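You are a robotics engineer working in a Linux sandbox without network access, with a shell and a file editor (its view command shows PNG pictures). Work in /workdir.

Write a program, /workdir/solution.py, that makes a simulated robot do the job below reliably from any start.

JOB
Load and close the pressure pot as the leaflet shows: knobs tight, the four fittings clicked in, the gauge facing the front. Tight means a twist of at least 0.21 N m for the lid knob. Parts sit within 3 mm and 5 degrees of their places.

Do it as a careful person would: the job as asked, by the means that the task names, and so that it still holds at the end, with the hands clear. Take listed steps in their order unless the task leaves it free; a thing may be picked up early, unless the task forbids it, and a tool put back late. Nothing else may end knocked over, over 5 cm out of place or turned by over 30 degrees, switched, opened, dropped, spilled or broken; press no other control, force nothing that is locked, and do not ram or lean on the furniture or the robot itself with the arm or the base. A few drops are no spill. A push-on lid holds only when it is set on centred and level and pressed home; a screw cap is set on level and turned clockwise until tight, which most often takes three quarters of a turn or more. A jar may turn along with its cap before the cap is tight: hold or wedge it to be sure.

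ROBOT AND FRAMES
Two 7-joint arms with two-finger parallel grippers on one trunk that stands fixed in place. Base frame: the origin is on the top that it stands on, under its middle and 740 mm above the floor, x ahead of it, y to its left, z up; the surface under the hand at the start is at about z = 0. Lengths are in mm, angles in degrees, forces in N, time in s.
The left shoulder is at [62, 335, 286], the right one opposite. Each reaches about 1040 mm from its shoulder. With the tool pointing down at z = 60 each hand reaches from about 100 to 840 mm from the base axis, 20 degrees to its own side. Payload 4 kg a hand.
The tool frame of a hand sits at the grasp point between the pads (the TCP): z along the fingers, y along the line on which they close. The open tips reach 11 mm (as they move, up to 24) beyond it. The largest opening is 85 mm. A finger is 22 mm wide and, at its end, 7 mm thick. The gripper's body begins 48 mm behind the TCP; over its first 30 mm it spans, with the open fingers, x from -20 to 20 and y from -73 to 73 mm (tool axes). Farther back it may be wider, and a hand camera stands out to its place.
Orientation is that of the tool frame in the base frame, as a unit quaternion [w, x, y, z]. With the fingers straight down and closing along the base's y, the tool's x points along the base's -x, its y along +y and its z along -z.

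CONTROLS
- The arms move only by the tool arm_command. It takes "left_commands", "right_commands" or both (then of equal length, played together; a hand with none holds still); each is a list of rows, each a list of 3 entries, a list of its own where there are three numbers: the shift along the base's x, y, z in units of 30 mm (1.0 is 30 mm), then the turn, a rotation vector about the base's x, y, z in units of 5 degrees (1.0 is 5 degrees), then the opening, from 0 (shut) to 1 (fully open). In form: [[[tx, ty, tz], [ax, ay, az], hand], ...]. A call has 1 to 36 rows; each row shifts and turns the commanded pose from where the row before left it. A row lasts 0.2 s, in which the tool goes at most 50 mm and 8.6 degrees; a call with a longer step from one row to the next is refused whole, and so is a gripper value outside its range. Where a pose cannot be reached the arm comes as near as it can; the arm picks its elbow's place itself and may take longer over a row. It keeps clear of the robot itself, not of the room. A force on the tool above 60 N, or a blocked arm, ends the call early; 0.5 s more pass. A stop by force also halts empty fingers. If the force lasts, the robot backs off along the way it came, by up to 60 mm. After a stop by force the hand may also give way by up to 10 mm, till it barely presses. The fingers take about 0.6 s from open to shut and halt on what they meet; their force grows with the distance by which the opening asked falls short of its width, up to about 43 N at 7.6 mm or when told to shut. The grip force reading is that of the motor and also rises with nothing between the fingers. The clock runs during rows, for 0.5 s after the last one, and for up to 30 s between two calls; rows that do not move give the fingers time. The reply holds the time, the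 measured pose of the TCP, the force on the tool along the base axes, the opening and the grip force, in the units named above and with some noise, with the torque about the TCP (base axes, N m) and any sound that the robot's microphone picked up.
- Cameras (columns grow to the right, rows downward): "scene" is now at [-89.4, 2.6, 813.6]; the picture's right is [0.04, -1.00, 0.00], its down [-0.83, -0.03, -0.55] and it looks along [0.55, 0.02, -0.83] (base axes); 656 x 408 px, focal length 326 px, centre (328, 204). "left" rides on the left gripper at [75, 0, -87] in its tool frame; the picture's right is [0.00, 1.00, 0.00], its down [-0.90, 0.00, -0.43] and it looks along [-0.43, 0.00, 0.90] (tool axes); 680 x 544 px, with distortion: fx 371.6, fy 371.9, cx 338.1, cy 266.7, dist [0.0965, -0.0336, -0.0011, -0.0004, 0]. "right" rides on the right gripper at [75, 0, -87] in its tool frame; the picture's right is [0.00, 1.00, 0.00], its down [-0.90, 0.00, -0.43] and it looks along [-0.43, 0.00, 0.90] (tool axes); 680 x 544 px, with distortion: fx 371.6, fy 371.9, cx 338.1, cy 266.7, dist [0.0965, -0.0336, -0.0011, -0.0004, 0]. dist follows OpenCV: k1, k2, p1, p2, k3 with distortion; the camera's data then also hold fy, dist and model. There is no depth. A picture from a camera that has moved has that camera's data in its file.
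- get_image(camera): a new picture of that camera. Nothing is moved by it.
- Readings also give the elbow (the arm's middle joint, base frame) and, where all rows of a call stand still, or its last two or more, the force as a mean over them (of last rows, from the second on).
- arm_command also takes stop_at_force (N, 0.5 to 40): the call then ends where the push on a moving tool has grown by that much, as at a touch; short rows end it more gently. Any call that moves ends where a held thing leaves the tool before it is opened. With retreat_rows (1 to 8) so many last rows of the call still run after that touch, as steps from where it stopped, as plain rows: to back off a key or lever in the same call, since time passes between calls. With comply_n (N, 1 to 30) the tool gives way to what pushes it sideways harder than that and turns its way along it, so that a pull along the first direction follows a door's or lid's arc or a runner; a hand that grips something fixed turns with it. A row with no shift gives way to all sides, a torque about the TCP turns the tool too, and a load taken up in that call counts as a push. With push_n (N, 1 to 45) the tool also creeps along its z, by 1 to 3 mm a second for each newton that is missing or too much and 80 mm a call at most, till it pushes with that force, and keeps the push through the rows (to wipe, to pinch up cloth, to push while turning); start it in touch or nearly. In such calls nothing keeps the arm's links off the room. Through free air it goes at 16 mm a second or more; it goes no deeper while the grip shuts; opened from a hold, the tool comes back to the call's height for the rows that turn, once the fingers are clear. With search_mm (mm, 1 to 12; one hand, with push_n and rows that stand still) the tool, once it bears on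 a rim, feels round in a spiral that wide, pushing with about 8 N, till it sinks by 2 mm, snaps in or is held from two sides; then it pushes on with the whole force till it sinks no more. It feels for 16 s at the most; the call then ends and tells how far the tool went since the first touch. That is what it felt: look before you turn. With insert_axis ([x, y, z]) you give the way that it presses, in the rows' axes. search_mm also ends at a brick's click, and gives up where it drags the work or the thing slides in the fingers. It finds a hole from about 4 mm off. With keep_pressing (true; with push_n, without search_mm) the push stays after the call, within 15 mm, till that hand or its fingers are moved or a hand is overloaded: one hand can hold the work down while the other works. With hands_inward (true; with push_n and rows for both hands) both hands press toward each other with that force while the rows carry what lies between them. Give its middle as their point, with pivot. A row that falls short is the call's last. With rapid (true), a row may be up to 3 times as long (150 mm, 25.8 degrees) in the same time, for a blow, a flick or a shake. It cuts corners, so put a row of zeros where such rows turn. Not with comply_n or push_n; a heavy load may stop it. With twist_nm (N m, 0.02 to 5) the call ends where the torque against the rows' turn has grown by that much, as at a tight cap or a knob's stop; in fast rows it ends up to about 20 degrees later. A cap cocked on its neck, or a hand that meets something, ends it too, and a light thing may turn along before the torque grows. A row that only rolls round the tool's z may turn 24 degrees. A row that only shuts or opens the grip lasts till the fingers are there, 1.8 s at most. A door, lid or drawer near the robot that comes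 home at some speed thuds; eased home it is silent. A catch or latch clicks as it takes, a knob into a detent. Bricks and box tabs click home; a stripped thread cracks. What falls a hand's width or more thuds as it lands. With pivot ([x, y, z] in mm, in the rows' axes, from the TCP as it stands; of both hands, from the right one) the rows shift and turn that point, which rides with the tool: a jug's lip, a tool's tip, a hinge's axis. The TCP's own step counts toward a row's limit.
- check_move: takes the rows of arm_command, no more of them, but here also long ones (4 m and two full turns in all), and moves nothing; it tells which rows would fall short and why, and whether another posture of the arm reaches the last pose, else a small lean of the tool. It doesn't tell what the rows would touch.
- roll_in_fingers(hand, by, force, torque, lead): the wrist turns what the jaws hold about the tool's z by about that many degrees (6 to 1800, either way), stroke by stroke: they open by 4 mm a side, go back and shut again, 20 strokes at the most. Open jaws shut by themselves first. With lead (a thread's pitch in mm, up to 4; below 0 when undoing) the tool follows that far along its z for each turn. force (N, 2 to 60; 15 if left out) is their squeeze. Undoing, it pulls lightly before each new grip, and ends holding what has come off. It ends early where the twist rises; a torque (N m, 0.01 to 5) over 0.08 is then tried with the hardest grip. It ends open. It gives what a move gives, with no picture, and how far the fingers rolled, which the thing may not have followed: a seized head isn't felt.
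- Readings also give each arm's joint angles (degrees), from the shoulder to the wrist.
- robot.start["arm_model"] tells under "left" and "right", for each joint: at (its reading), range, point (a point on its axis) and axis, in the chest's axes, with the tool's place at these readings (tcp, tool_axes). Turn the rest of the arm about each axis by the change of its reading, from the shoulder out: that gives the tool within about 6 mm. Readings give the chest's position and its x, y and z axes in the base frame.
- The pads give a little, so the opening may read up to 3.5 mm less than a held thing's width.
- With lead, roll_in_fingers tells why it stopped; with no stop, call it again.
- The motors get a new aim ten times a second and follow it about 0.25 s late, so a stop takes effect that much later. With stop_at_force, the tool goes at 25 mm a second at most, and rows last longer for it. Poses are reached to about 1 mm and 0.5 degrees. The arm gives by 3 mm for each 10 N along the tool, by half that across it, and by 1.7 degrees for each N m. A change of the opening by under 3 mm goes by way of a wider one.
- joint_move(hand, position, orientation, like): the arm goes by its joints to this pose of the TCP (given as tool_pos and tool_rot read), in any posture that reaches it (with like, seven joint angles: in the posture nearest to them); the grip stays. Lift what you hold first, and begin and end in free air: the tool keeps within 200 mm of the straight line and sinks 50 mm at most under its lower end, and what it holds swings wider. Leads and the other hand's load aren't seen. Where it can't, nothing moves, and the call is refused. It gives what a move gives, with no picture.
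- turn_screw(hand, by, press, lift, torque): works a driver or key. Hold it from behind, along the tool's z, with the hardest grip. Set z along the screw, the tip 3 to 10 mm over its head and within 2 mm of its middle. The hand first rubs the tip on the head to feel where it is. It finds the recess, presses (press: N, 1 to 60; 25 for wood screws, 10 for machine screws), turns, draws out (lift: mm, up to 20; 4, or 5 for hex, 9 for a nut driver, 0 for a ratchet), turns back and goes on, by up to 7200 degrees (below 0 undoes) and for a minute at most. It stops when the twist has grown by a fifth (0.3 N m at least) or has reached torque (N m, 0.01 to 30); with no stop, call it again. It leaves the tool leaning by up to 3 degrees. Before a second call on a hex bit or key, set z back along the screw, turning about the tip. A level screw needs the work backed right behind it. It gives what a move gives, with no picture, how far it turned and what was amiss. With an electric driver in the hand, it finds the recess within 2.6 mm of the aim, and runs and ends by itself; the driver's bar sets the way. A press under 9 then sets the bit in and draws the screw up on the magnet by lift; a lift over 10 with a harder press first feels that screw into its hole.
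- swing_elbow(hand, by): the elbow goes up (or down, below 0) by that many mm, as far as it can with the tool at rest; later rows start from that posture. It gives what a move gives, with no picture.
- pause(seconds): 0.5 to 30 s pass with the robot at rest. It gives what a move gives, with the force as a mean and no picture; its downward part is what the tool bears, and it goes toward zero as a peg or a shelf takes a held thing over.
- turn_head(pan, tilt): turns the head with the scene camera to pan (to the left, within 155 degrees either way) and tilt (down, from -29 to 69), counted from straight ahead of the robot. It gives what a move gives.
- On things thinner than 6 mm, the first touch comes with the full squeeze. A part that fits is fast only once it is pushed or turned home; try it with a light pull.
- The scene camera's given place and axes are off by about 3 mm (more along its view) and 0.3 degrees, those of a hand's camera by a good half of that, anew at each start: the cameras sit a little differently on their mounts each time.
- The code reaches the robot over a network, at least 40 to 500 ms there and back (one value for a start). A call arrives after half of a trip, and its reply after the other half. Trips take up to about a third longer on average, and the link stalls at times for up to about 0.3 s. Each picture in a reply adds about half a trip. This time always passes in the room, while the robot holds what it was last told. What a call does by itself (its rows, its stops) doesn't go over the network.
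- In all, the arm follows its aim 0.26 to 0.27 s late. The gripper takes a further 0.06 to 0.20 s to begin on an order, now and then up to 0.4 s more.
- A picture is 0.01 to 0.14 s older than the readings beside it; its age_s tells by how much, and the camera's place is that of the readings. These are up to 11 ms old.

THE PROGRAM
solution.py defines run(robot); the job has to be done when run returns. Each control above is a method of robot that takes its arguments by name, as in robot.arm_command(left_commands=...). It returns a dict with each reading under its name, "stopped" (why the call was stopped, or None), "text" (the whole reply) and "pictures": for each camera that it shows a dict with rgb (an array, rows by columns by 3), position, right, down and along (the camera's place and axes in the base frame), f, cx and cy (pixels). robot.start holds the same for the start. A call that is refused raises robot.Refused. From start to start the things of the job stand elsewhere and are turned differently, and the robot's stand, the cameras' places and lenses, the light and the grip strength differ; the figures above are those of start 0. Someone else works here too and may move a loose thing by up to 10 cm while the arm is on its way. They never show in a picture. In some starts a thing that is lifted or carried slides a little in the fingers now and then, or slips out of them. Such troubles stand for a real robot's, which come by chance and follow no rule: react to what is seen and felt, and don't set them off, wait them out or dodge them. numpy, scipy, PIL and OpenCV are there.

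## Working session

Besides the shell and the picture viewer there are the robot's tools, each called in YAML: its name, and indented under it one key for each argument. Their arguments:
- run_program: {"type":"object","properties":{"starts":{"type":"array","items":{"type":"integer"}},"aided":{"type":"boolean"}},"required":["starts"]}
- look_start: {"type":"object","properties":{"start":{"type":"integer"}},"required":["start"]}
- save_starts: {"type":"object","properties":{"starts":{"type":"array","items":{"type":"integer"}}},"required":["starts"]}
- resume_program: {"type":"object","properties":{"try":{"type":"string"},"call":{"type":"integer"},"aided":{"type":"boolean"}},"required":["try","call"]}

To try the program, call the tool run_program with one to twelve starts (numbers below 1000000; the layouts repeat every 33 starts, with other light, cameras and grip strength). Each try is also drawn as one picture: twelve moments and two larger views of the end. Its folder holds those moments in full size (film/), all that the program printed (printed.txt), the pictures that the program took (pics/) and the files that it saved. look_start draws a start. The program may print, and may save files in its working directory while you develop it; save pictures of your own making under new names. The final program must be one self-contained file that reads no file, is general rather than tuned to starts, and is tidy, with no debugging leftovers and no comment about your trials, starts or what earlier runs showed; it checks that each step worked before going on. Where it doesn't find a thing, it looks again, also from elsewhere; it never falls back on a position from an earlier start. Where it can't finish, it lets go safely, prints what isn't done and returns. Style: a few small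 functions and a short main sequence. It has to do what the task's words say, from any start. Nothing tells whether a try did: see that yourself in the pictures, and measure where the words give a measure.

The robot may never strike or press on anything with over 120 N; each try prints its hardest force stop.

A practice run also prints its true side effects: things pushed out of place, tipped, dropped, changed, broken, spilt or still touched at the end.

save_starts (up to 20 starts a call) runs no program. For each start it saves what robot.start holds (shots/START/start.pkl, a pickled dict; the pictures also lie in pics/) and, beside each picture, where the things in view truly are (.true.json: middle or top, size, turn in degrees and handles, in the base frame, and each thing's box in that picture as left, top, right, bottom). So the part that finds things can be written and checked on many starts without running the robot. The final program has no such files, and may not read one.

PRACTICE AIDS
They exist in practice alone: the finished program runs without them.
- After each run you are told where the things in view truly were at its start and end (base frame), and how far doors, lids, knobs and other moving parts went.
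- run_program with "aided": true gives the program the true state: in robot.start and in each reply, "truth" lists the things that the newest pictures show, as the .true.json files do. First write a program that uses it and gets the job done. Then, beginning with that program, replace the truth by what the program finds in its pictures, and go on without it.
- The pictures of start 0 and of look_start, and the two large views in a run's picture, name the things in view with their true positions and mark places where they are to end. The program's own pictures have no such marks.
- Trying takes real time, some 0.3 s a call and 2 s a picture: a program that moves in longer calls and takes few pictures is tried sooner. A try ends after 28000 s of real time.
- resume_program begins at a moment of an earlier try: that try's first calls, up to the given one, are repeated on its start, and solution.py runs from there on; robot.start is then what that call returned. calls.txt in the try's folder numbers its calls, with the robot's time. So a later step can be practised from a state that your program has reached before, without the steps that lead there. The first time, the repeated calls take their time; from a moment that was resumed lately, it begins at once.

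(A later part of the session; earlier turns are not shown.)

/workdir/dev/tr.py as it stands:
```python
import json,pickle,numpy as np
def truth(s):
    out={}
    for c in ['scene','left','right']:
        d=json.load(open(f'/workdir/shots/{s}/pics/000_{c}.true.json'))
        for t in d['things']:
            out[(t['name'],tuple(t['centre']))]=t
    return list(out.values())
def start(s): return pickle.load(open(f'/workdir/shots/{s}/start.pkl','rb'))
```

```bash
cd /workdir; ls runs; cat dev/lib2.py dev/lib3.py | head -120; grep -h -i -E "search|sank|spiral|feel|held from" runs/0*/printed.txt | cut -c1-420 | head -20
```

```text
002_start1
004_start0
005_start0
006_start0
007_start0
008_start0
009_start0
010_start0
011_start0
012_start0
013_start0
014_start0
015_start11
015_start14
015_start18
015_start20
015_start21
015_start29
015_start3
015_start30
015_start4
015_start5
015_start7
015_start8
import numpy as np, cv2, time, pickle
from scipy.spatial.transform import Rotation as Rot
def quat2R(q): return Rot.from_quat([q[1],q[2],q[3],q[0]]).as_matrix()
def R2quat(R):
    q=Rot.from_matrix(R).as_quat(); return [float(q[3]),float(q[0]),float(q[1]),float(q[2])]
def rot(axis,deg): return Rot.from_euler(axis,deg,degrees=True).as_matrix()
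DOWN=np.diag([-1.,1,-1]); CAM=np.array([75,0,-87.])
def down(yaw=0,lean=0): return rot('z',yaw)@rot('y',lean)@DOWN
def tip(w): return np.sqrt(57.15**2-(w/2-6)**2)-33
class Arm:
    def __init__(s,robot,side):
        s.r=robot; s.side=side; s.read(robot.start); s.g=min(1,s.width/85) if s.rep[side+'_grip_force']<10 else 0; s.sg=1 if side=='left' else -1
        s.S=np.array([60,330*s.sg,286.])
    def read(s,rep):
        s.rep=rep; s.p=np.array(rep[s.side+'_tool_pos']); s.R=quat2R(rep[s.side+'_tool_rot']); s.width=rep[s.side+'_grip_width']
        s.f=np.array(rep[s.side+'_wrist_force']); s.t=np.array(rep[s.side+'_torque']); s.q=rep[s.side+'_joint angles']
        return rep
    def say(s,tag):
        skip=('stops so','left_','right_','chest','head','time','truth','left joints','right joints')
        print(f'{tag}: t={s.rep["time"]} p={s.p} f={s.f} tq={s.t} w={s.width} gf={s.rep[s.side+"_grip_force"]}',[l[:110] for l in s.rep['text'].split('\n') if not l.startswith(skip)])
    def posture(s,p,R):
        W=p-309.5*R[:,2]-s.S; d=np.linalg.norm(W); az=np.degrees(np.arctan2(W[1],W[0]))
        j4=np.degrees(np.arccos(np.clip((d*d-421**2-314**2)/(2*421*314),-1,1)))
        j2=np.degrees(np.arctan2(np.hypot(W[0],W[1]),W[2])-np.arctan2(314*np.sin(np.radians(j4)),421+314*np.cos(np.radians(j4))))
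        a,b,c=Rot.from_matrix((rot('z',az)@rot('y',j2+j4)).T@R@rot('z',180)).as_euler('ZYZ',degrees=True)
        if abs(a)>90: a,b,c=a-np.sign(a)*180,-b,c-np.sign(c)*180
        return [float(x) for x in (-s.sg*az,j2,0,j4,s.sg*a,b,s.sg*c)]
    def cmd(s,rows,**k):
        return s.read(s.r.arm_command(**{s.side+'_commands':rows},**k))
    def go(s,p=None,R=None,g=None,step=30,turn=8,hold=0,**k):
        p=s.p if p is None else np.array(p,float); R=s.R if R is None else R
        if g is not None: s.g=g
        d=p-s.p; w=Rot.from_matrix(R@s.R.T).as_rotvec(degrees=True)
        n=int(max(1,np.ceil(np.linalg.norm(d)/step),np.ceil(np.linalg.norm(w)/turn)))
        rows=[[(d/n/30).tolist(),(w/n/5).tolist(),s.g]]*n+[[[0,0,0],[0,0,0],s.g]]*hold
        for i in range(0,len(rows),36):
            rep=s.cmd(rows[i:i+36],**k)
            if rep['stopped']: break
        return rep
    def grip(s,g,n=1):
        s.g=g; return s.cmd([[[0,0,0],[0,0,0],g]]*n)
    def fly(s,p,R):
        p=np.array(p,float); q=s.posture(p,R)
        s.read(s.r.joint_move(hand=s.side,position=p.tolist(),orientation=R2quat(R),like=q))
        if np.abs(np.array(s.q)-q).max()>15 or np.linalg.norm(s.p-p)>2: print('fly',np.round(q),s.q,p,s.p)
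    def pic(s): return s.r.get_image(camera=s.side)['pictures'][s.side]
    def snap(s,name,other=None):
        pic=s.pic(); pickle.dump((pic,s.p,s.R,s.width,other and (other.p,other.R,other.width)),open(name+'.pkl','wb'))
def view_pose(target,dist,yaw,off,roll=0):
    d=rot('z',yaw)@np.array([np.sin(np.radians(off)),0,-np.cos(np.radians(off))])
    R=down(yaw,-(off-13)); R=Rot.from_rotvec(d*np.radians(roll)).as_matrix()@R
    return np.array(target,float)-d*dist-R@CAM,R
POT={'left':np.array([419.8,-29.1,0]),'right':np.array([419.7,-30.6,0])}
def tr(H,name):
    t=H.r.get_image(camera=H.side)['truth']; t=t['things'] if isinstance(t,dict) else t
    print('   truth',[(x['centre'],x['yaw'],x['tilt']) for x in t if name in x['name']])
def exact(H,p,R,**k):
    H.go(p,R,**k); H.go(p,R,hold=1)
def pick(H,name,xy,ztip,w,yaw,lift=300):
    p=np.array([xy[0],xy[1],ztip+tip(w)]); R=down(yaw)
    H.fly([p[0],p[1],lift],R); H.go(p+[0,0,40],R,g=min(1,(w+20)/85)); exact(H,p,R,step=10)
    H.grip(0); H.say(name+' grip'); z=H.p[2]
    H.go(p+[0,0,20],R,step=5); H.go([p[0],p[1],lift],R); return z
def over(H,off,z,yaw,lift=300):
    p=POT[H.side]+[off[0],off[1],z]; H.fly([p[0],p[1],lift],down(yaw)); exact(H,p,down(yaw)); H.say('over')
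def lower(H,d,f=6):
    H.go(H.p-[0,0,d],step=3,stop_at_force=f); H.say('lowered')
def leave(H,w,name,lift=300):
    H.grip((w+14)/85); H.say('open'); H.go(H.p+[0,0,40],step=10); H.go([H.p[0],H.p[1],lift]); tr(H,name)
def still(H,n,**k): H.cmd([[[0,0,0],[0,0,0],H.g]]*n,**k)
import numpy as np, cv2, time, pickle
from scipy.spatial.transform import Rotation as Rot
def quat2R(q): return Rot.from_quat([q[1],q[2],q[3],q[0]]).as_matrix()
def R2quat(R):
    q=Rot.from_matrix(R).as_quat(); return [float(q[3]),float(q[0]),float(q[1]),float(q[2])]
def rot(axis,deg): return Rot.from_euler(axis,deg,degrees=True).as_matrix()
DOWN=np.diag([-1.,1,-1]); CAM=np.array([75,0,-87.])
def down(yaw=0,lean=0): return rot('z',yaw)@rot('y',lean)@DOWN
def tip(w): return np.sqrt(57.15**2-(w/2-6)**2)-33
class Arm:
    def __init__(s,robot,side):
        s.r=robot; s.side=side; s.read(robot.start); s.g=min(1,s.width/85) if s.rep[side+'_grip_force']<10 else 0; s.sg=1 if side=='left' else -1
        s.S=np.array([60,330*s.sg,286.])
    def read(s,rep):
        s.rep=rep; s.p=np.array(rep[s.side+'_tool_pos']); s.R=quat2R(rep[s.side+'_tool_rot']); s.width=rep[s.side+'_grip_width']
        s.f=np.array(rep[s.side+'_wrist_force']); s.t=np.array(rep[s.side+'_torque']); s.q=rep[s.side+'_joint angles']
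        return rep
    def say(s,tag):
        skip=('stops so','left_','right_','chest','head','time','truth','left joints','right joints')
        print(f'{tag}: t={s.rep["time"]} p={s.p} f={s.f} tq={s.t} w={s.width} gf={s.rep[s.side+"_grip_force"]}',[l[:110] for l in s.rep['text'].split('\n') if not l.startswith(skip)])
    def posture(s,p,R):
        W=p-309.5*R[:,2]-s.S; d=np.linalg.norm(W); az=np.degrees(np.arctan2(W[1],W[0]))
        j4=np.degrees(np.arccos(np.clip((d*d-421**2-314**2)/(2*421*314),-1,1)))
        j2=np.degrees(np.arctan2(np.hypot(W[0],W[1]),W[2])-np.arctan2(314*np.sin(np.radians(j4)),421+314*np.cos(np.radians(j4))))
        a,b,c=Rot.from_matrix((rot('z',az)@rot('y',j2+j4)).T@R@rot('z',180)).as_euler('ZYZ',degrees=True)
        if abs(a)>90: a,b,c=a-np.sign(a)*180,-b,c-np.sign(c)*180
        return [float(x) for x in (-s.sg*az,j2,0,j4,s.sg*a,b,s.sg*c)]
    def cmd(s,rows,**k):
        return s.read(s.r.arm_command(**{s.side+'_commands':rows},**k))
    def go(s,p=None,R=None,g=None,step=30,turn=8,hold=0,**k):
        p=s.p if p is None else np.array(p,float); R=s.R if R is None else R
        if g is not None: s.g=g
        d=p-s.p; w=Rot.from_matrix(R@s.R.T).as_rotvec(degrees=True)
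        n=int(max(1,np.ceil(np.linalg.norm(d)/step),np.ceil(np.linalg.norm(w)/turn)))
        rows=[[(d/n/30).tolist(),(w/n/5).tolist(),s.g]]*n+[[[0,0,0],[0,0,0],s.g]]*hold
        for i in range(0,len(rows),36):
            rep=s.cmd(rows[i:i+36],**k)
            if rep['stopped']: break
        return rep
    def grip(s,g,n=1):
        s.g=g; return s.cmd([[[0,0,0],[0,0,0],g]]*n)
    def fly(s,p,R):
        p=np.array(p,float); q=s.posture(p,R)
        s.read(s.r.joint_move(hand=s.side,position=p.tolist(),orientation=R2quat(R),like=q))
        if np.abs(np.array(s.q)-q).max()>15 or np.linalg.norm(s.p-p)>2: print('fly',np.round(q),s.q,p,s.p)
    def pic(s): return s.r.get_image(camera=s.side)['pictures'][s.side]
    def snap(s,name,other=None):
        pic=s.pic(); pickle.dump((pic,s.p,s.R,s.width,other and (other.p,other.R,other.width)),open(name+'.pkl','wb'))
def view_pose(target,dist,yaw,off,roll=0):
    d=rot('z',yaw)@np.array([np.sin(np.radians(off)),0,-np.cos(np.radians(off))])
search: t=160.6 p=[419.7 -32.2 180.2] f=[6.1 6.6 2.4] tq=[ 0.18  0.01 -0.21] w=26.1 gf=42.7 ['the right tool went since the first touch: [-0.3, -1.9, -0.9]']
```

```bash
cd /workdir/dev; python3 - <<'E'
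from tr import *
import os
print(sorted(os.listdir('/workdir/shots'),key=int))
N={'sealant bottle':'bot','neck strainer':'str','lid seal':'seal','pot lid':'lid','lid knob':'knob','dip tube':'tube','pressure gauge':'gau','safety valve':'val','air regulator':'reg','leaflet':'leaf'}
for s in (7,11,18,30,29,0):
    print(s,[(N.get(t['name'],t['name']),[round(c) for c in t['centre']],round(t['yaw'])) for t in truth(s)])
print(truth(0)[0])
E
```

```text
['0', '1', '2', '3', '4', '5', '6', '7', '8', '9', '10', '11', '12', '13', '14', '15', '16', '17', '18', '19', '20', '21', '22', '23', '24', '25', '26', '27', '28', '29', '30', '31', '32']
7 [('bot', [143, -95, 57], -11), ('str', [407, 152, 48], -73), ('seal', [285, -91, 16], -12), ('lid', [727, -148, 31], -136), ('knob', [504, -16, 12], -169), ('knob', [479, -103, 12], 2), ('knob', [567, -59, 12], -42), ('tube', [244, 102, 90], 31), ('gau', [581, 55, 34], -105), ('val', [485, 155, 24], -142), ('reg', [668, 218, 26], -105), ('seal rest', [285, -91, 6], -12), ('tube stand', [244, 102, 70], 31), ('lid rest', [673, -112, 6], 4), ('strainer rack', [145, -10, 43], 0)]
11 [('bot', [463, 162, 57], 69), ('str', [117, -59, 48], -108), ('seal', [355, -13, 16], 7), ('lid', [796, -214, 26], 96), ('knob', [424, -169, 12], 5), ('knob', [486, -119, 12], -12), ('knob', [610, -106, 12], 14), ('tube', [317, 155, 90], -25), ('gau', [672, 65, 34], -151), ('val', [647, -179, 24], 149), ('reg', [919, 123, 26], -75), ('tube stand', [317, 155, 70], -25), ('seal rest', [355, -13, 6], 7), ('strainer rack', [195, -60, 43], 0), ('leaf', [750, 299, 133], 0), ('fittings rack', [723, 116, 13], 11)]
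18 [('bot', [376, 274, 57], 173), ('str', [468, 108, 48], -104), ('seal', [318, 27, 16], 10), ('lid', [732, -248, 24], 74), ('knob', [448, -132, 12], 143), ('knob', [546, -93, 12], 0), ('knob', [628, -56, 12], 16), ('tube', [188, 36, 90], -17), ('gau', [626, -165, 16], 81), ('val', [924, 105, 24], -40), ('reg', [889, 28, 26], -178), ('strainer rack', [195, -60, 43], 0), ('seal rest', [318, 27, 6], 10), ('tube stand', [188, 36, 70], -17), ('leaf', [650, 269, 133], 3)]
30 [('bot', [447, 155, 57], -36), ('str', [130, -106, 48], -175), ('seal', [340, -110, 16], 1), ('lid', [764, -245, 30], -66), ('knob', [456, -98, 12], 54), ('knob', [533, -89, 12], -13), ('knob', [547, -189, 12], 19), ('tube', [207, 63, 90], 1), ('gau', [634, -114, 11], 57), ('val', [763, 146, 24], -141), ('reg', [894, 46, 26], 25), ('seal rest', [340, -110, 6], 1), ('strainer rack', [195, -60, 43], 0), ('tube stand', [207, 63, 70], 1), ('leaf', [735, 280, 133], -1), ('lid rest', [700, -198, 6], 20)]
29 [('bot', [271, 96, 57], 54), ('str', [166, 172, 48], -140), ('seal', [186, -14, 16], -36), ('lid', [391, -445, 27], -15), ('knob', [201, -189, 12], -10), ('knob', [267, -92, 12], -10), ('knob', [424, -221, 12], 122), ('tube', [237, 227, 90], -37), ('gau', [494, -170, 34], -6), ('val', [666, -198, 24], 145), ('reg', [723, -282, 26], -65), ('leaf', [702, -7, 133], -43), ('lid rest', [436, -364, 6], -79), ('fittings rack', [605, -202, 13], -45)]
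0 [('bot', [627, 276, 57], 41), ('str', [353, 336, 50], 161), ('seal', [281, 193, 16], -90), ('lid', [294, -287, 31], 178), ('knob', [255, 85, 12], 12), ('knob', [333, -107, 12], 6), ('knob', [297, -28, 12], -56), ('tube', [456, 200, 90], -58), ('gau', [515, -150, 34], 129), ('val', [536, 44, 24], 148), ('reg', [565, -288, 26], -20), ('fittings rack', [485, -270, 13], -90), ('lid rest', [331, -274, 6], -120), ('leaf', [697, -237, 133], -90), ('strainer rack', [396, 315, 43], -78), ('tube stand', [456, 200, 70], -58)]
{'name': 'sealant bottle', 'centre': [627.0, 276.0, 57.0], 'size': [56.0, 56.0, 113.0], 'yaw': 41.0, 'tilt': 0, 'foot_top_z': [0.0, 113.0], 'box': [665, 304, 691, 353]}
```

```bash
cd /workdir; tail -32 dev/lib3.py; for r in 013 014; do echo == $r; cut -c1-210 runs/${r}_start0/printed.txt | head -90; done
```

```text
    print('   truth',[(x['centre'],x['yaw'],x['tilt']) for x in t if name in x['name']])
def exact(H,p,R,**k):
    H.go(p,R,**k); H.go(p,R,hold=1)
def pick(H,name,xy,ztip,w,yaw,lift=300):
    p=np.array([xy[0],xy[1],ztip+tip(w)]); R=down(yaw)
    H.fly([p[0],p[1],lift],R); H.go(p+[0,0,40],R,g=min(1,(w+20)/85)); exact(H,p,R,step=10)
    H.grip(0); H.say(name+' grip'); z=H.p[2]
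    H.go(p+[0,0,20],R,step=5); H.go([p[0],p[1],lift],R); return z
def over(H,off,z,yaw,lift=300):
    p=POT[H.side]+[off[0],off[1],z]; H.fly([p[0],p[1],lift],down(yaw)); exact(H,p,down(yaw)); H.say('over')
def lower(H,d,f=6):
    H.go(H.p-[0,0,d],step=3,stop_at_force=f); H.say('lowered')
def leave(H,w,name,lift=300):
    H.grip((w+14)/85); H.say('open'); H.go(H.p+[0,0,40],step=10); H.go([H.p[0],H.p[1],lift]); tr(H,name)
def still(H,n,**k): H.cmd([[[0,0,0],[0,0,0],H.g]]*n,**k)
Z=[0,0,0]
def leanpick(H,c,yaw,lean,w,depth):
    R=down(yaw,lean); p=np.array(c)-R[:,2]*(tip(w)-depth); pre=p-R[:,2]*50
    H.fly([pre[0]-40,pre[1],300],R); H.go([pre[0]-40,pre[1],pre[2]+60],R,g=(w+16)/85); H.go(pre,R); exact(H,p,R,step=10); H.grip(0); H.say('grip')
    rel=H.R.T@(np.array(c)-H.p); H.go(pre,R,step=10); H.go([pre[0]-40,pre[1],300],R); return rel
def stud(a): return POT['right']+78*np.array([np.cos(np.radians(a)),np.sin(np.radians(a)),0])
def rundown(A,a,flat):
    p=stud(a)+[0,0,178]; R=down(flat); A.fly(p+[0,0,100],R); A.go(p,R,g=.55); A.go(p,R); A.grip(0); A.say('regrip')
    for i in range(9):
        rep=A.cmd([[[0,0,-1.25/18/30],[0,0,-4],0]]*12,twist_nm=0.1)
        if rep['stopped']: break
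        A.cmd([[Z,Z,.55]]+[[Z,[0,0,4],.55]]*12+[[Z,Z,.55],[Z,Z,0]])
    A.say(f'stroke {i}'); tr(A,'lid ')
    for k in range(8):
        A.cmd([[Z,[0,0,-.5],0]]*4+[[Z,Z,0]]*6); print('  +10',A.t[2], A.q[6])
        if A.t[2]>.4: break
    A.grip(.55); A.go(A.p+[0,0,100]); tr(A,'lid')
== 013
[ 272.5 -123.   299.1] [-54.2, 26.8, -128.6, 122.5, 37.7, 62.9, 127.0] [ 16.  20.   0.  88. -21.  74. -80.]
same it found no way there; nothing moved [ 16.  20.   0.  88. -21.  74. -80.]
high it found no way there; nothing moved [ 16.  18.   0.  80. -20.  84. -84.]
fly [  44.   -0.    0.  108.    0.   72. -114.] [17.5, 0.5, -26.4, 107.8, 0.2, 71.8, -113.8] [ 272.5 -123.   299.1] [ 272.  -123.4  299. ]
spin ok [17.5, 0.5, -26.4, 107.8, 0.2, 71.8, -113.8] 14.300000000000011
fly [ 44.  -0.   0. 108.  -0.  72.  76.] [16.8, 0.3, -27.1, 107.9, 0.1, 71.6, 75.8] [ 272.5 -123.   299.1] [ 272.5 -122.8  299.4]
spin0 ok [16.8, 0.3, -27.1, 107.9, 0.1, 71.6, 75.8] 10.699999999999989
fly [ 44.  -0.   0. 108.  -0.  72. -24.] [17.7, 0.4, -26.1, 107.7, 0.1, 71.8, -23.7] [ 272.5 -123.   299.1] [ 272.9 -123.1  299.4]
spin1 ok [17.7, 0.4, -26.1, 107.7, 0.1, 71.8, -23.7] 6.100000000000023
nolean ok [28.3, 19.8, -1.8, 84.6, 0.6, 75.6, -100.2] 4.899999999999977
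same ok [14.8, 19.7, -1.5, 88.2, -20.3, 74.4, -80.5] 2.2000000000000455
lowered: t=381.2 p=[ 448.2 -107.6  177.1] f=[3.  2.  0.2] tq=[-0.1   0.05 -0.06] w=31.8 gf=42.7 ['stopped in row 8 (right hand): the force on the tool changed by as much as was asked; the commanded pose now l']
   truth [([342.0, -30.0, 154.0], -11.0, 0), ([447.0, -103.0, 159.0], 80.0, 0), ([447.0, 43.0, 159.0], -140.0, 0)]
regrip: t=399.7 p=[447.6  42.1 178.2] f=[2.  1.9 1.4] tq=[0.02 0.02 0.02] w=31.4 gf=42.9 []
stroke 2: t=429.6 p=[445.   44.4 174.3] f=[-1.7  0.5  0. ] tq=[-0.02 -0.07 -0.05] w=31.4 gf=42.5 ['stopped in row 10 (right hand): the torque grew by the amount asked; the commanded pose is now the measured on'
   truth [([342.0, -30.0, 154.0], -11.0, 0), ([447.0, -103.0, 159.0], 80.0, 0), ([447.0, 43.0, 157.0], -66.0, 0), ([331.0, -274.0, 6.0], -120.0, 0)]
  +10 0.01 -69.6
  +10 0.0 -78.4
  +10 0.06 -87.4
  +10 0.05 -96.1
  +10 0.08 -105.2
  +10 0.03 -113.3
  +10 0.03 -122.2
  +10 -0.02 -131.5
   truth [([406.0, -31.0, 155.0], -90.0, 1), ([342.0, -30.0, 154.0], -11.0, 0), ([447.0, -103.0, 159.0], 80.0, 0), ([447.0, 43.0, 157.0], -146.0, 0), ([331.0, -274.0, 6.0], -120.0, 0)]
regrip: t=477.8 p=[ 447.  -103.5  178.6] f=[0.6 2.1 2.9] tq=[-0.04  0.    0.  ] w=31.6 gf=42.3 []
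stroke 3: t=511.7 p=[ 446.6 -103.5  173.9] f=[-0.4  0.5  0.8] tq=[ 0.   -0.05 -0.06] w=31.6 gf=42.4 ['stopped in row 9 (right hand): the torque grew by the amount asked; the commanded pose is now the measured o
   truth [([342.0, -30.0, 154.0], -11.0, 0), ([447.0, -103.0, 156.0], -78.0, 0), ([447.0, 43.0, 157.0], -146.0, 0), ([331.0, -274.0, 6.0], -120.0, 0)]
  +10 0.01 -9.7
  +10 0.04 -18.4
  +10 0.04 -27.2
  +10 0.02 -35.7
  +10 0.06 -44.4
  +10 0.02 -52.3
  +10 0.04 -60.8
  +10 0.04 -69.4
   truth [([406.0, -31.0, 155.0], -90.0, 1), ([342.0, -30.0, 154.0], -11.0, 0), ([447.0, -103.0, 156.0], -158.0, 0), ([447.0, 43.0, 157.0], -146.0, 0), ([331.0, -274.0, 6.0], -120.0, 0)]
== 014
regrip: t=542.3 p=[446.6  43.3 174.8] f=[-0.4 -0.7  0.3] tq=[0.02 0.05 0.  ] w=31.5 gf=42.8 []
stroke: t=546.9 p=[446.6  43.3 174.1] f=[-0.4 -0.7  0.2] tq=[0.02 0.07 0.05] w=31.5 gf=42.4 []
stroke: t=557.8 p=[446.2  44.1 173.2] f=[-2.5 -3.9 -0.7] tq=[0.04 0.14 0.03] w=31.5 gf=42.0 []
stroke: t=567.5 p=[446.2  43.2 172.3] f=[-1.2 -0.1  0.3] tq=[-0.02 -0.25  0.08] w=31.5 gf=42.7 []
   truth [([419.0, -28.0, 132.0], -91.0, 0), ([342.0, -30.0, 154.0], -10.0, 0), ([447.0, 43.0, 155.0], 34.0, 0), ([331.0, -274.0, 6.0], -120.0, 0)]
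70 [-0.15, -0.07, -0.1, -0.17, -0.15, 0.06, 0.04, -0.06, -0.17, 0.02, 0.17, 1.02]
   truth [([407.0, -31.0, 154.0], -90.0, 0), ([342.0, -30.0, 154.0], -7.0, 0), ([447.0, -103.0, 156.0], -80.0, 0), ([447.0, 43.0, 155.0], -139.0, 0), ([331.0, -274.0, 6.0], -120.0, 0)]
regrip: t=625.5 p=[ 446.2 -103.2  175.5] f=[0.6 2.7 0.9] tq=[ 0.07 -0.02 -0.01] w=35.5 gf=42.9 []
stroke: t=630.0 p=[ 446.9 -103.8  174.5] f=[3.  3.9 0.3] tq=[ 0.11 -0.01  0.02] w=35.0 gf=43.5 []
stroke: t=638.9 p=[ 447.1 -103.8  173.6] f=[ 2.4  4.1 -0.2] tq=[0.1  0.03 0.  ] w=34.8 gf=42.7 []
   truth [([342.0, -30.0, 154.0], -7.0, 0), ([447.0, -103.0, 155.0], -145.0, 0), ([447.0, 43.0, 155.0], -139.0, 0), ([331.0, -274.0, 6.0], -120.0, 0)]
-70 [0.0, 0.04, 0.04, 0.0, 0.03, -0.03, 0.04, -0.04, 0.22, 0.74]
   truth [([407.0, -31.0, 154.0], -90.0, 0), ([342.0, -30.0, 154.0], -7.0, 0), ([447.0, -103.0, 154.0], 54.0, 0), ([447.0, 43.0, 154.0], -139.0, 0), ([331.0, -274.0, 6.0], -120.0, 0)]
regrip: t=687.9 p=[342.2 -30.2 175.7] f=[1.2 1.6 1.5] tq=[-0.01  0.3   0.77] w=32.5 gf=42.6 []
   truth [([420.0, -28.0, 132.0], -91.0, 0), ([342.0, -30.0, 154.0], -7.0, 0), ([447.0, -103.0, 154.0], 54.0, 0), ([447.0, 43.0, 154.0], -139.0, 0), ([331.0, -274.0, 6.0], -120.0, 0)]
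180 [0.55]
   truth [([420.0, -28.0, 132.0], -91.0, 0), ([407.0, -31.0, 154.0], -90.0, 0), ([342.0, -30.0, 154.0], -7.0, 0), ([447.0, -103.0, 154.0], 54.0, 0), ([447.0, 43.0, 154.0], -139.0, 0), ([331.0, -274.0, 6.0], -12
regrip: t=702.1 p=[446.3  43.6 175.5] f=[ 0.2 -0.4  0.2] tq=[0.01 0.05 0.05] w=34.3 gf=42.1 []
   truth [([420.0, -28.0, 132.0], -91.0, 0), ([342.0, -30.0, 154.0], -7.0, 0), ([447.0, -103.0, 154.0], 54.0, 0), ([447.0, 43.0, 154.0], -139.0, 0), ([331.0, -274.0, 6.0], -120.0, 0)]
70 []
   truth [([420.0, -28.0, 132.0], -91.0, 0), ([407.0, -31.0, 154.0], -90.0, 0), ([342.0, -30.0, 154.0], -7.0, 0), ([447.0, -103.0, 154.0], 54.0, 0), ([447.0, 43.0, 154.0], -139.0, 0), ([331.0, -274.0, 6.0], -12
tube grip: t=719.2 p=[455.7 199.8 173.8] f=[ 0.4  0.3 -0.2] tq=[0.01 0.01 0.01] w=15.9 gf=43.1 []
over: t=728.6 p=[419.7 -28.9 338.8] f=[-0.2 -0.1 -0.4] tq=[-0.01  0.01 -0.01] w=15.9 gf=42.9 []
lowered: t=740.7 p=[419.5 -30.7 206.9] f=[ 0.4 -3.9  0.7] tq=[-0.07  0.01 -0.03] w=15.9 gf=43.0 ['heard: snap', 'stopped in row 10 (left hand): the force on the tool changed by as much as was asked; the command
   truth [([420.0, -31.0, 123.0], -58.0, 0), ([456.0, 200.0, 70.0], -58.0, 0)]
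lowered: t=743.1 p=[419.5 -30.7 206.9] f=[ 0.5 -3.8  0.6] tq=[-0.04  0.    0.03] w=15.9 gf=42.8 ['stopped in row 3 (left hand): the force on the tool changed by as much as was asked; the commanded pose now li']
lowered: t=744.6 p=[419.4 -30.7 206.9] f=[-1.9  0.1 13. ] tq=[ 0.07  0.09 -0.03] w=15.9 gf=42.6 []
   truth [([420.0, -31.0, 123.0], -58.0, 0), ([456.0, 200.0, 70.0], -58.0, 0)]
pull: t=747.0 p=[419.4 -30.6 206.9] f=[-0.8 -2.2  7.1] tq=[-0.03  0.05 -0.01] w=15.9 gf=43.0 []
open: t=748.8 p=[419.4 -30.6 206.8] f=[-0.1  0.  -0.4] tq=[ 0.02  0.01 -0.01] w=30.8 gf=0.0 []
   truth [([420.0, -31.0, 123.0], -58.0, 0), ([456.0, 200.0, 70.0], -58.0, 0)]
regulator grip: t=769.2 p=[ 564.6 -288.6   55.9] f=[ 0.8  0.5 -0.6] tq=[ 0.02 -0.03  0.03] w=25.7 gf=43.1 []
over: t=782.5 p=[396.3   2.5 218.1] f=[-1.   0.6 -0.1] tq=[ 0.   -0.02  0.  ] w=25.7 gf=42.8 []
lowered: t=785.6 p=[396.    2.6 201.1] f=[ 1.2 -1.9 -1.6] tq=[-0.09  0.09 -0.04] w=25.7 gf=43.1 ['heard: snap', 'stopped in row 7 (right hand): the force on the tool changed by as much as was asked; the command
   truth [([396.0, 2.0, 171.0], -76.0, 0)]
lowered: t=788.0 p=[396.    2.7 201.1] f=[-0.5 -2.6  0.2] tq=[-0.13  0.1   0.01] w=25.7 gf=43.1 ['stopped in row 3 (right hand): the force on the tool changed by as much as was asked; the commanded pose now l']
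lowered: t=789.6 p=[396.    2.7 201.1] f=[-4.  -6.9 15.9] tq=[-0.24  0.24  0.  ] w=25.7 gf=42.7 []
   truth [([396.0, 2.0, 171.0], -76.0, 0)]
pull: t=791.9 p=[396.1   2.7 201.1] f=[-3.4 -5.2  7.5] tq=[-0.14  0.15  0.04] w=25.7 gf=42.6 []
open: t=794.1 p=[396.    2.6 201.1] f=[ 0.5 -0.1  0.1] tq=[ 0.04 -0.02  0.  ] w=40.5 gf=0.2 []
   truth [([396.0, 2.0, 171.0], -76.0, 0)]
valve grip: t=811.2 p=[535.6  43.3  48.2] f=[ 0.4 -0.3 -0.7] tq=[-0.01  0.   -0.01] w=19.8 gf=42.5 []
over: t=822.6 p=[396.9 -62.2 209.2] f=[-0.5  0.2  0.3] tq=[-0.05 -0.02  0.  ] w=19.8 gf=42.3 []
lowered: t=825.0 p=[397.2 -63.1 202.8] f=[-0.5 -0.3  0.4] tq=[-0.05  0.01 -0.02] w=19.8 gf=42.8 ['stopped in row 4 (right hand): the force on the tool changed by as much as was asked; the commanded pose now l']
   truth [([398.0, -62.0, 179.0], 173.0, 0)]
lowered: t=827.3 p=[396.5 -63.7 195.8] f=[-1.5 -2.2  1. ] tq=[-0.12  0.09 -0.03] w=19.8 gf=43.2 []
lowered: t=828.9 p=[396.4 -64.2 193.3] f=[-5.8 -6.4 13.2] tq=[-0.14  0.18  0.07] w=19.8 gf=43.4 ['heard: snap']
   truth [([397.0, -64.0, 169.0], 173.0, 0)]
pull: t=831.3 p=[396.4 -64.1 193.3] f=[-4. -6.  4.] tq=[-0.04  0.06  0.01] w=19.8 gf=42.6 []
open: t=833.0 p=[396.3 -64.2 193.3] f=[-0.3  0.  -0.3] tq=[0.01 0.   0.  ] w=34.8 gf=0.1 []
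   truth [([397.0, -64.0, 169.0], 173.0, 0)]
gauge grip: t=850.2 p=[ 515.8 -145.7   79.1] f=[-0.8 -0.3  2.2] tq=[-0.03  0.06  0.02] w=22.8 gf=42.6 []
over: t=861.0 p=[460.5 -30.  241.6] f=[ 0.5 -0.3 -0.8] tq=[ 0.01 -0.03 -0.01] w=22.4 gf=43.0 []
lowered: t=863.7 p=[460.9 -31.1 235.8] f=[-0.6 -0.9 -0.1] tq=[ 0.03 -0.01 -0.02] w=22.4 gf=42.9 ['stopped in row 5 (right hand): the force on the tool changed by as much as was asked; the commanded pose now l']
   truth [([459.0, -36.0, 191.0], 89.0, 5)]
lowered: t=866.2 p=[460.4 -31.1 235.8] f=[-0.3  0.5  1.4] tq=[-0.03  0.04 -0.01] w=22.4 gf=42.5 ['stopped in row 3 (right hand): the force on the tool changed by as much as was asked; the commanded pose now l']
lowered: t=867.8 p=[460.6 -30.4 235.7] f=[-1.6 -1.6 12.7] tq=[-0.18  0.21  0.  ] w=22.4 gf=42.7 []
   truth [([459.0, -35.0, 191.0], 89.0, 5)]
pull: t=870.2 p=[460.7 -30.6 235.8] f=[0.5 0.8 6.7] tq=[ 0.    0.   -0.01] w=22.4 gf=43.3 []
open: t=871.9 p=[460.6 -30.7 235.8] f=[-0.1  0.1 -0.1] tq=[-0.04  0.04  0.  ] w=36.0 gf=0.1 ['heard: thud']
   truth [([480.0, 185.0, 32.0], -137.0, 138)]
```

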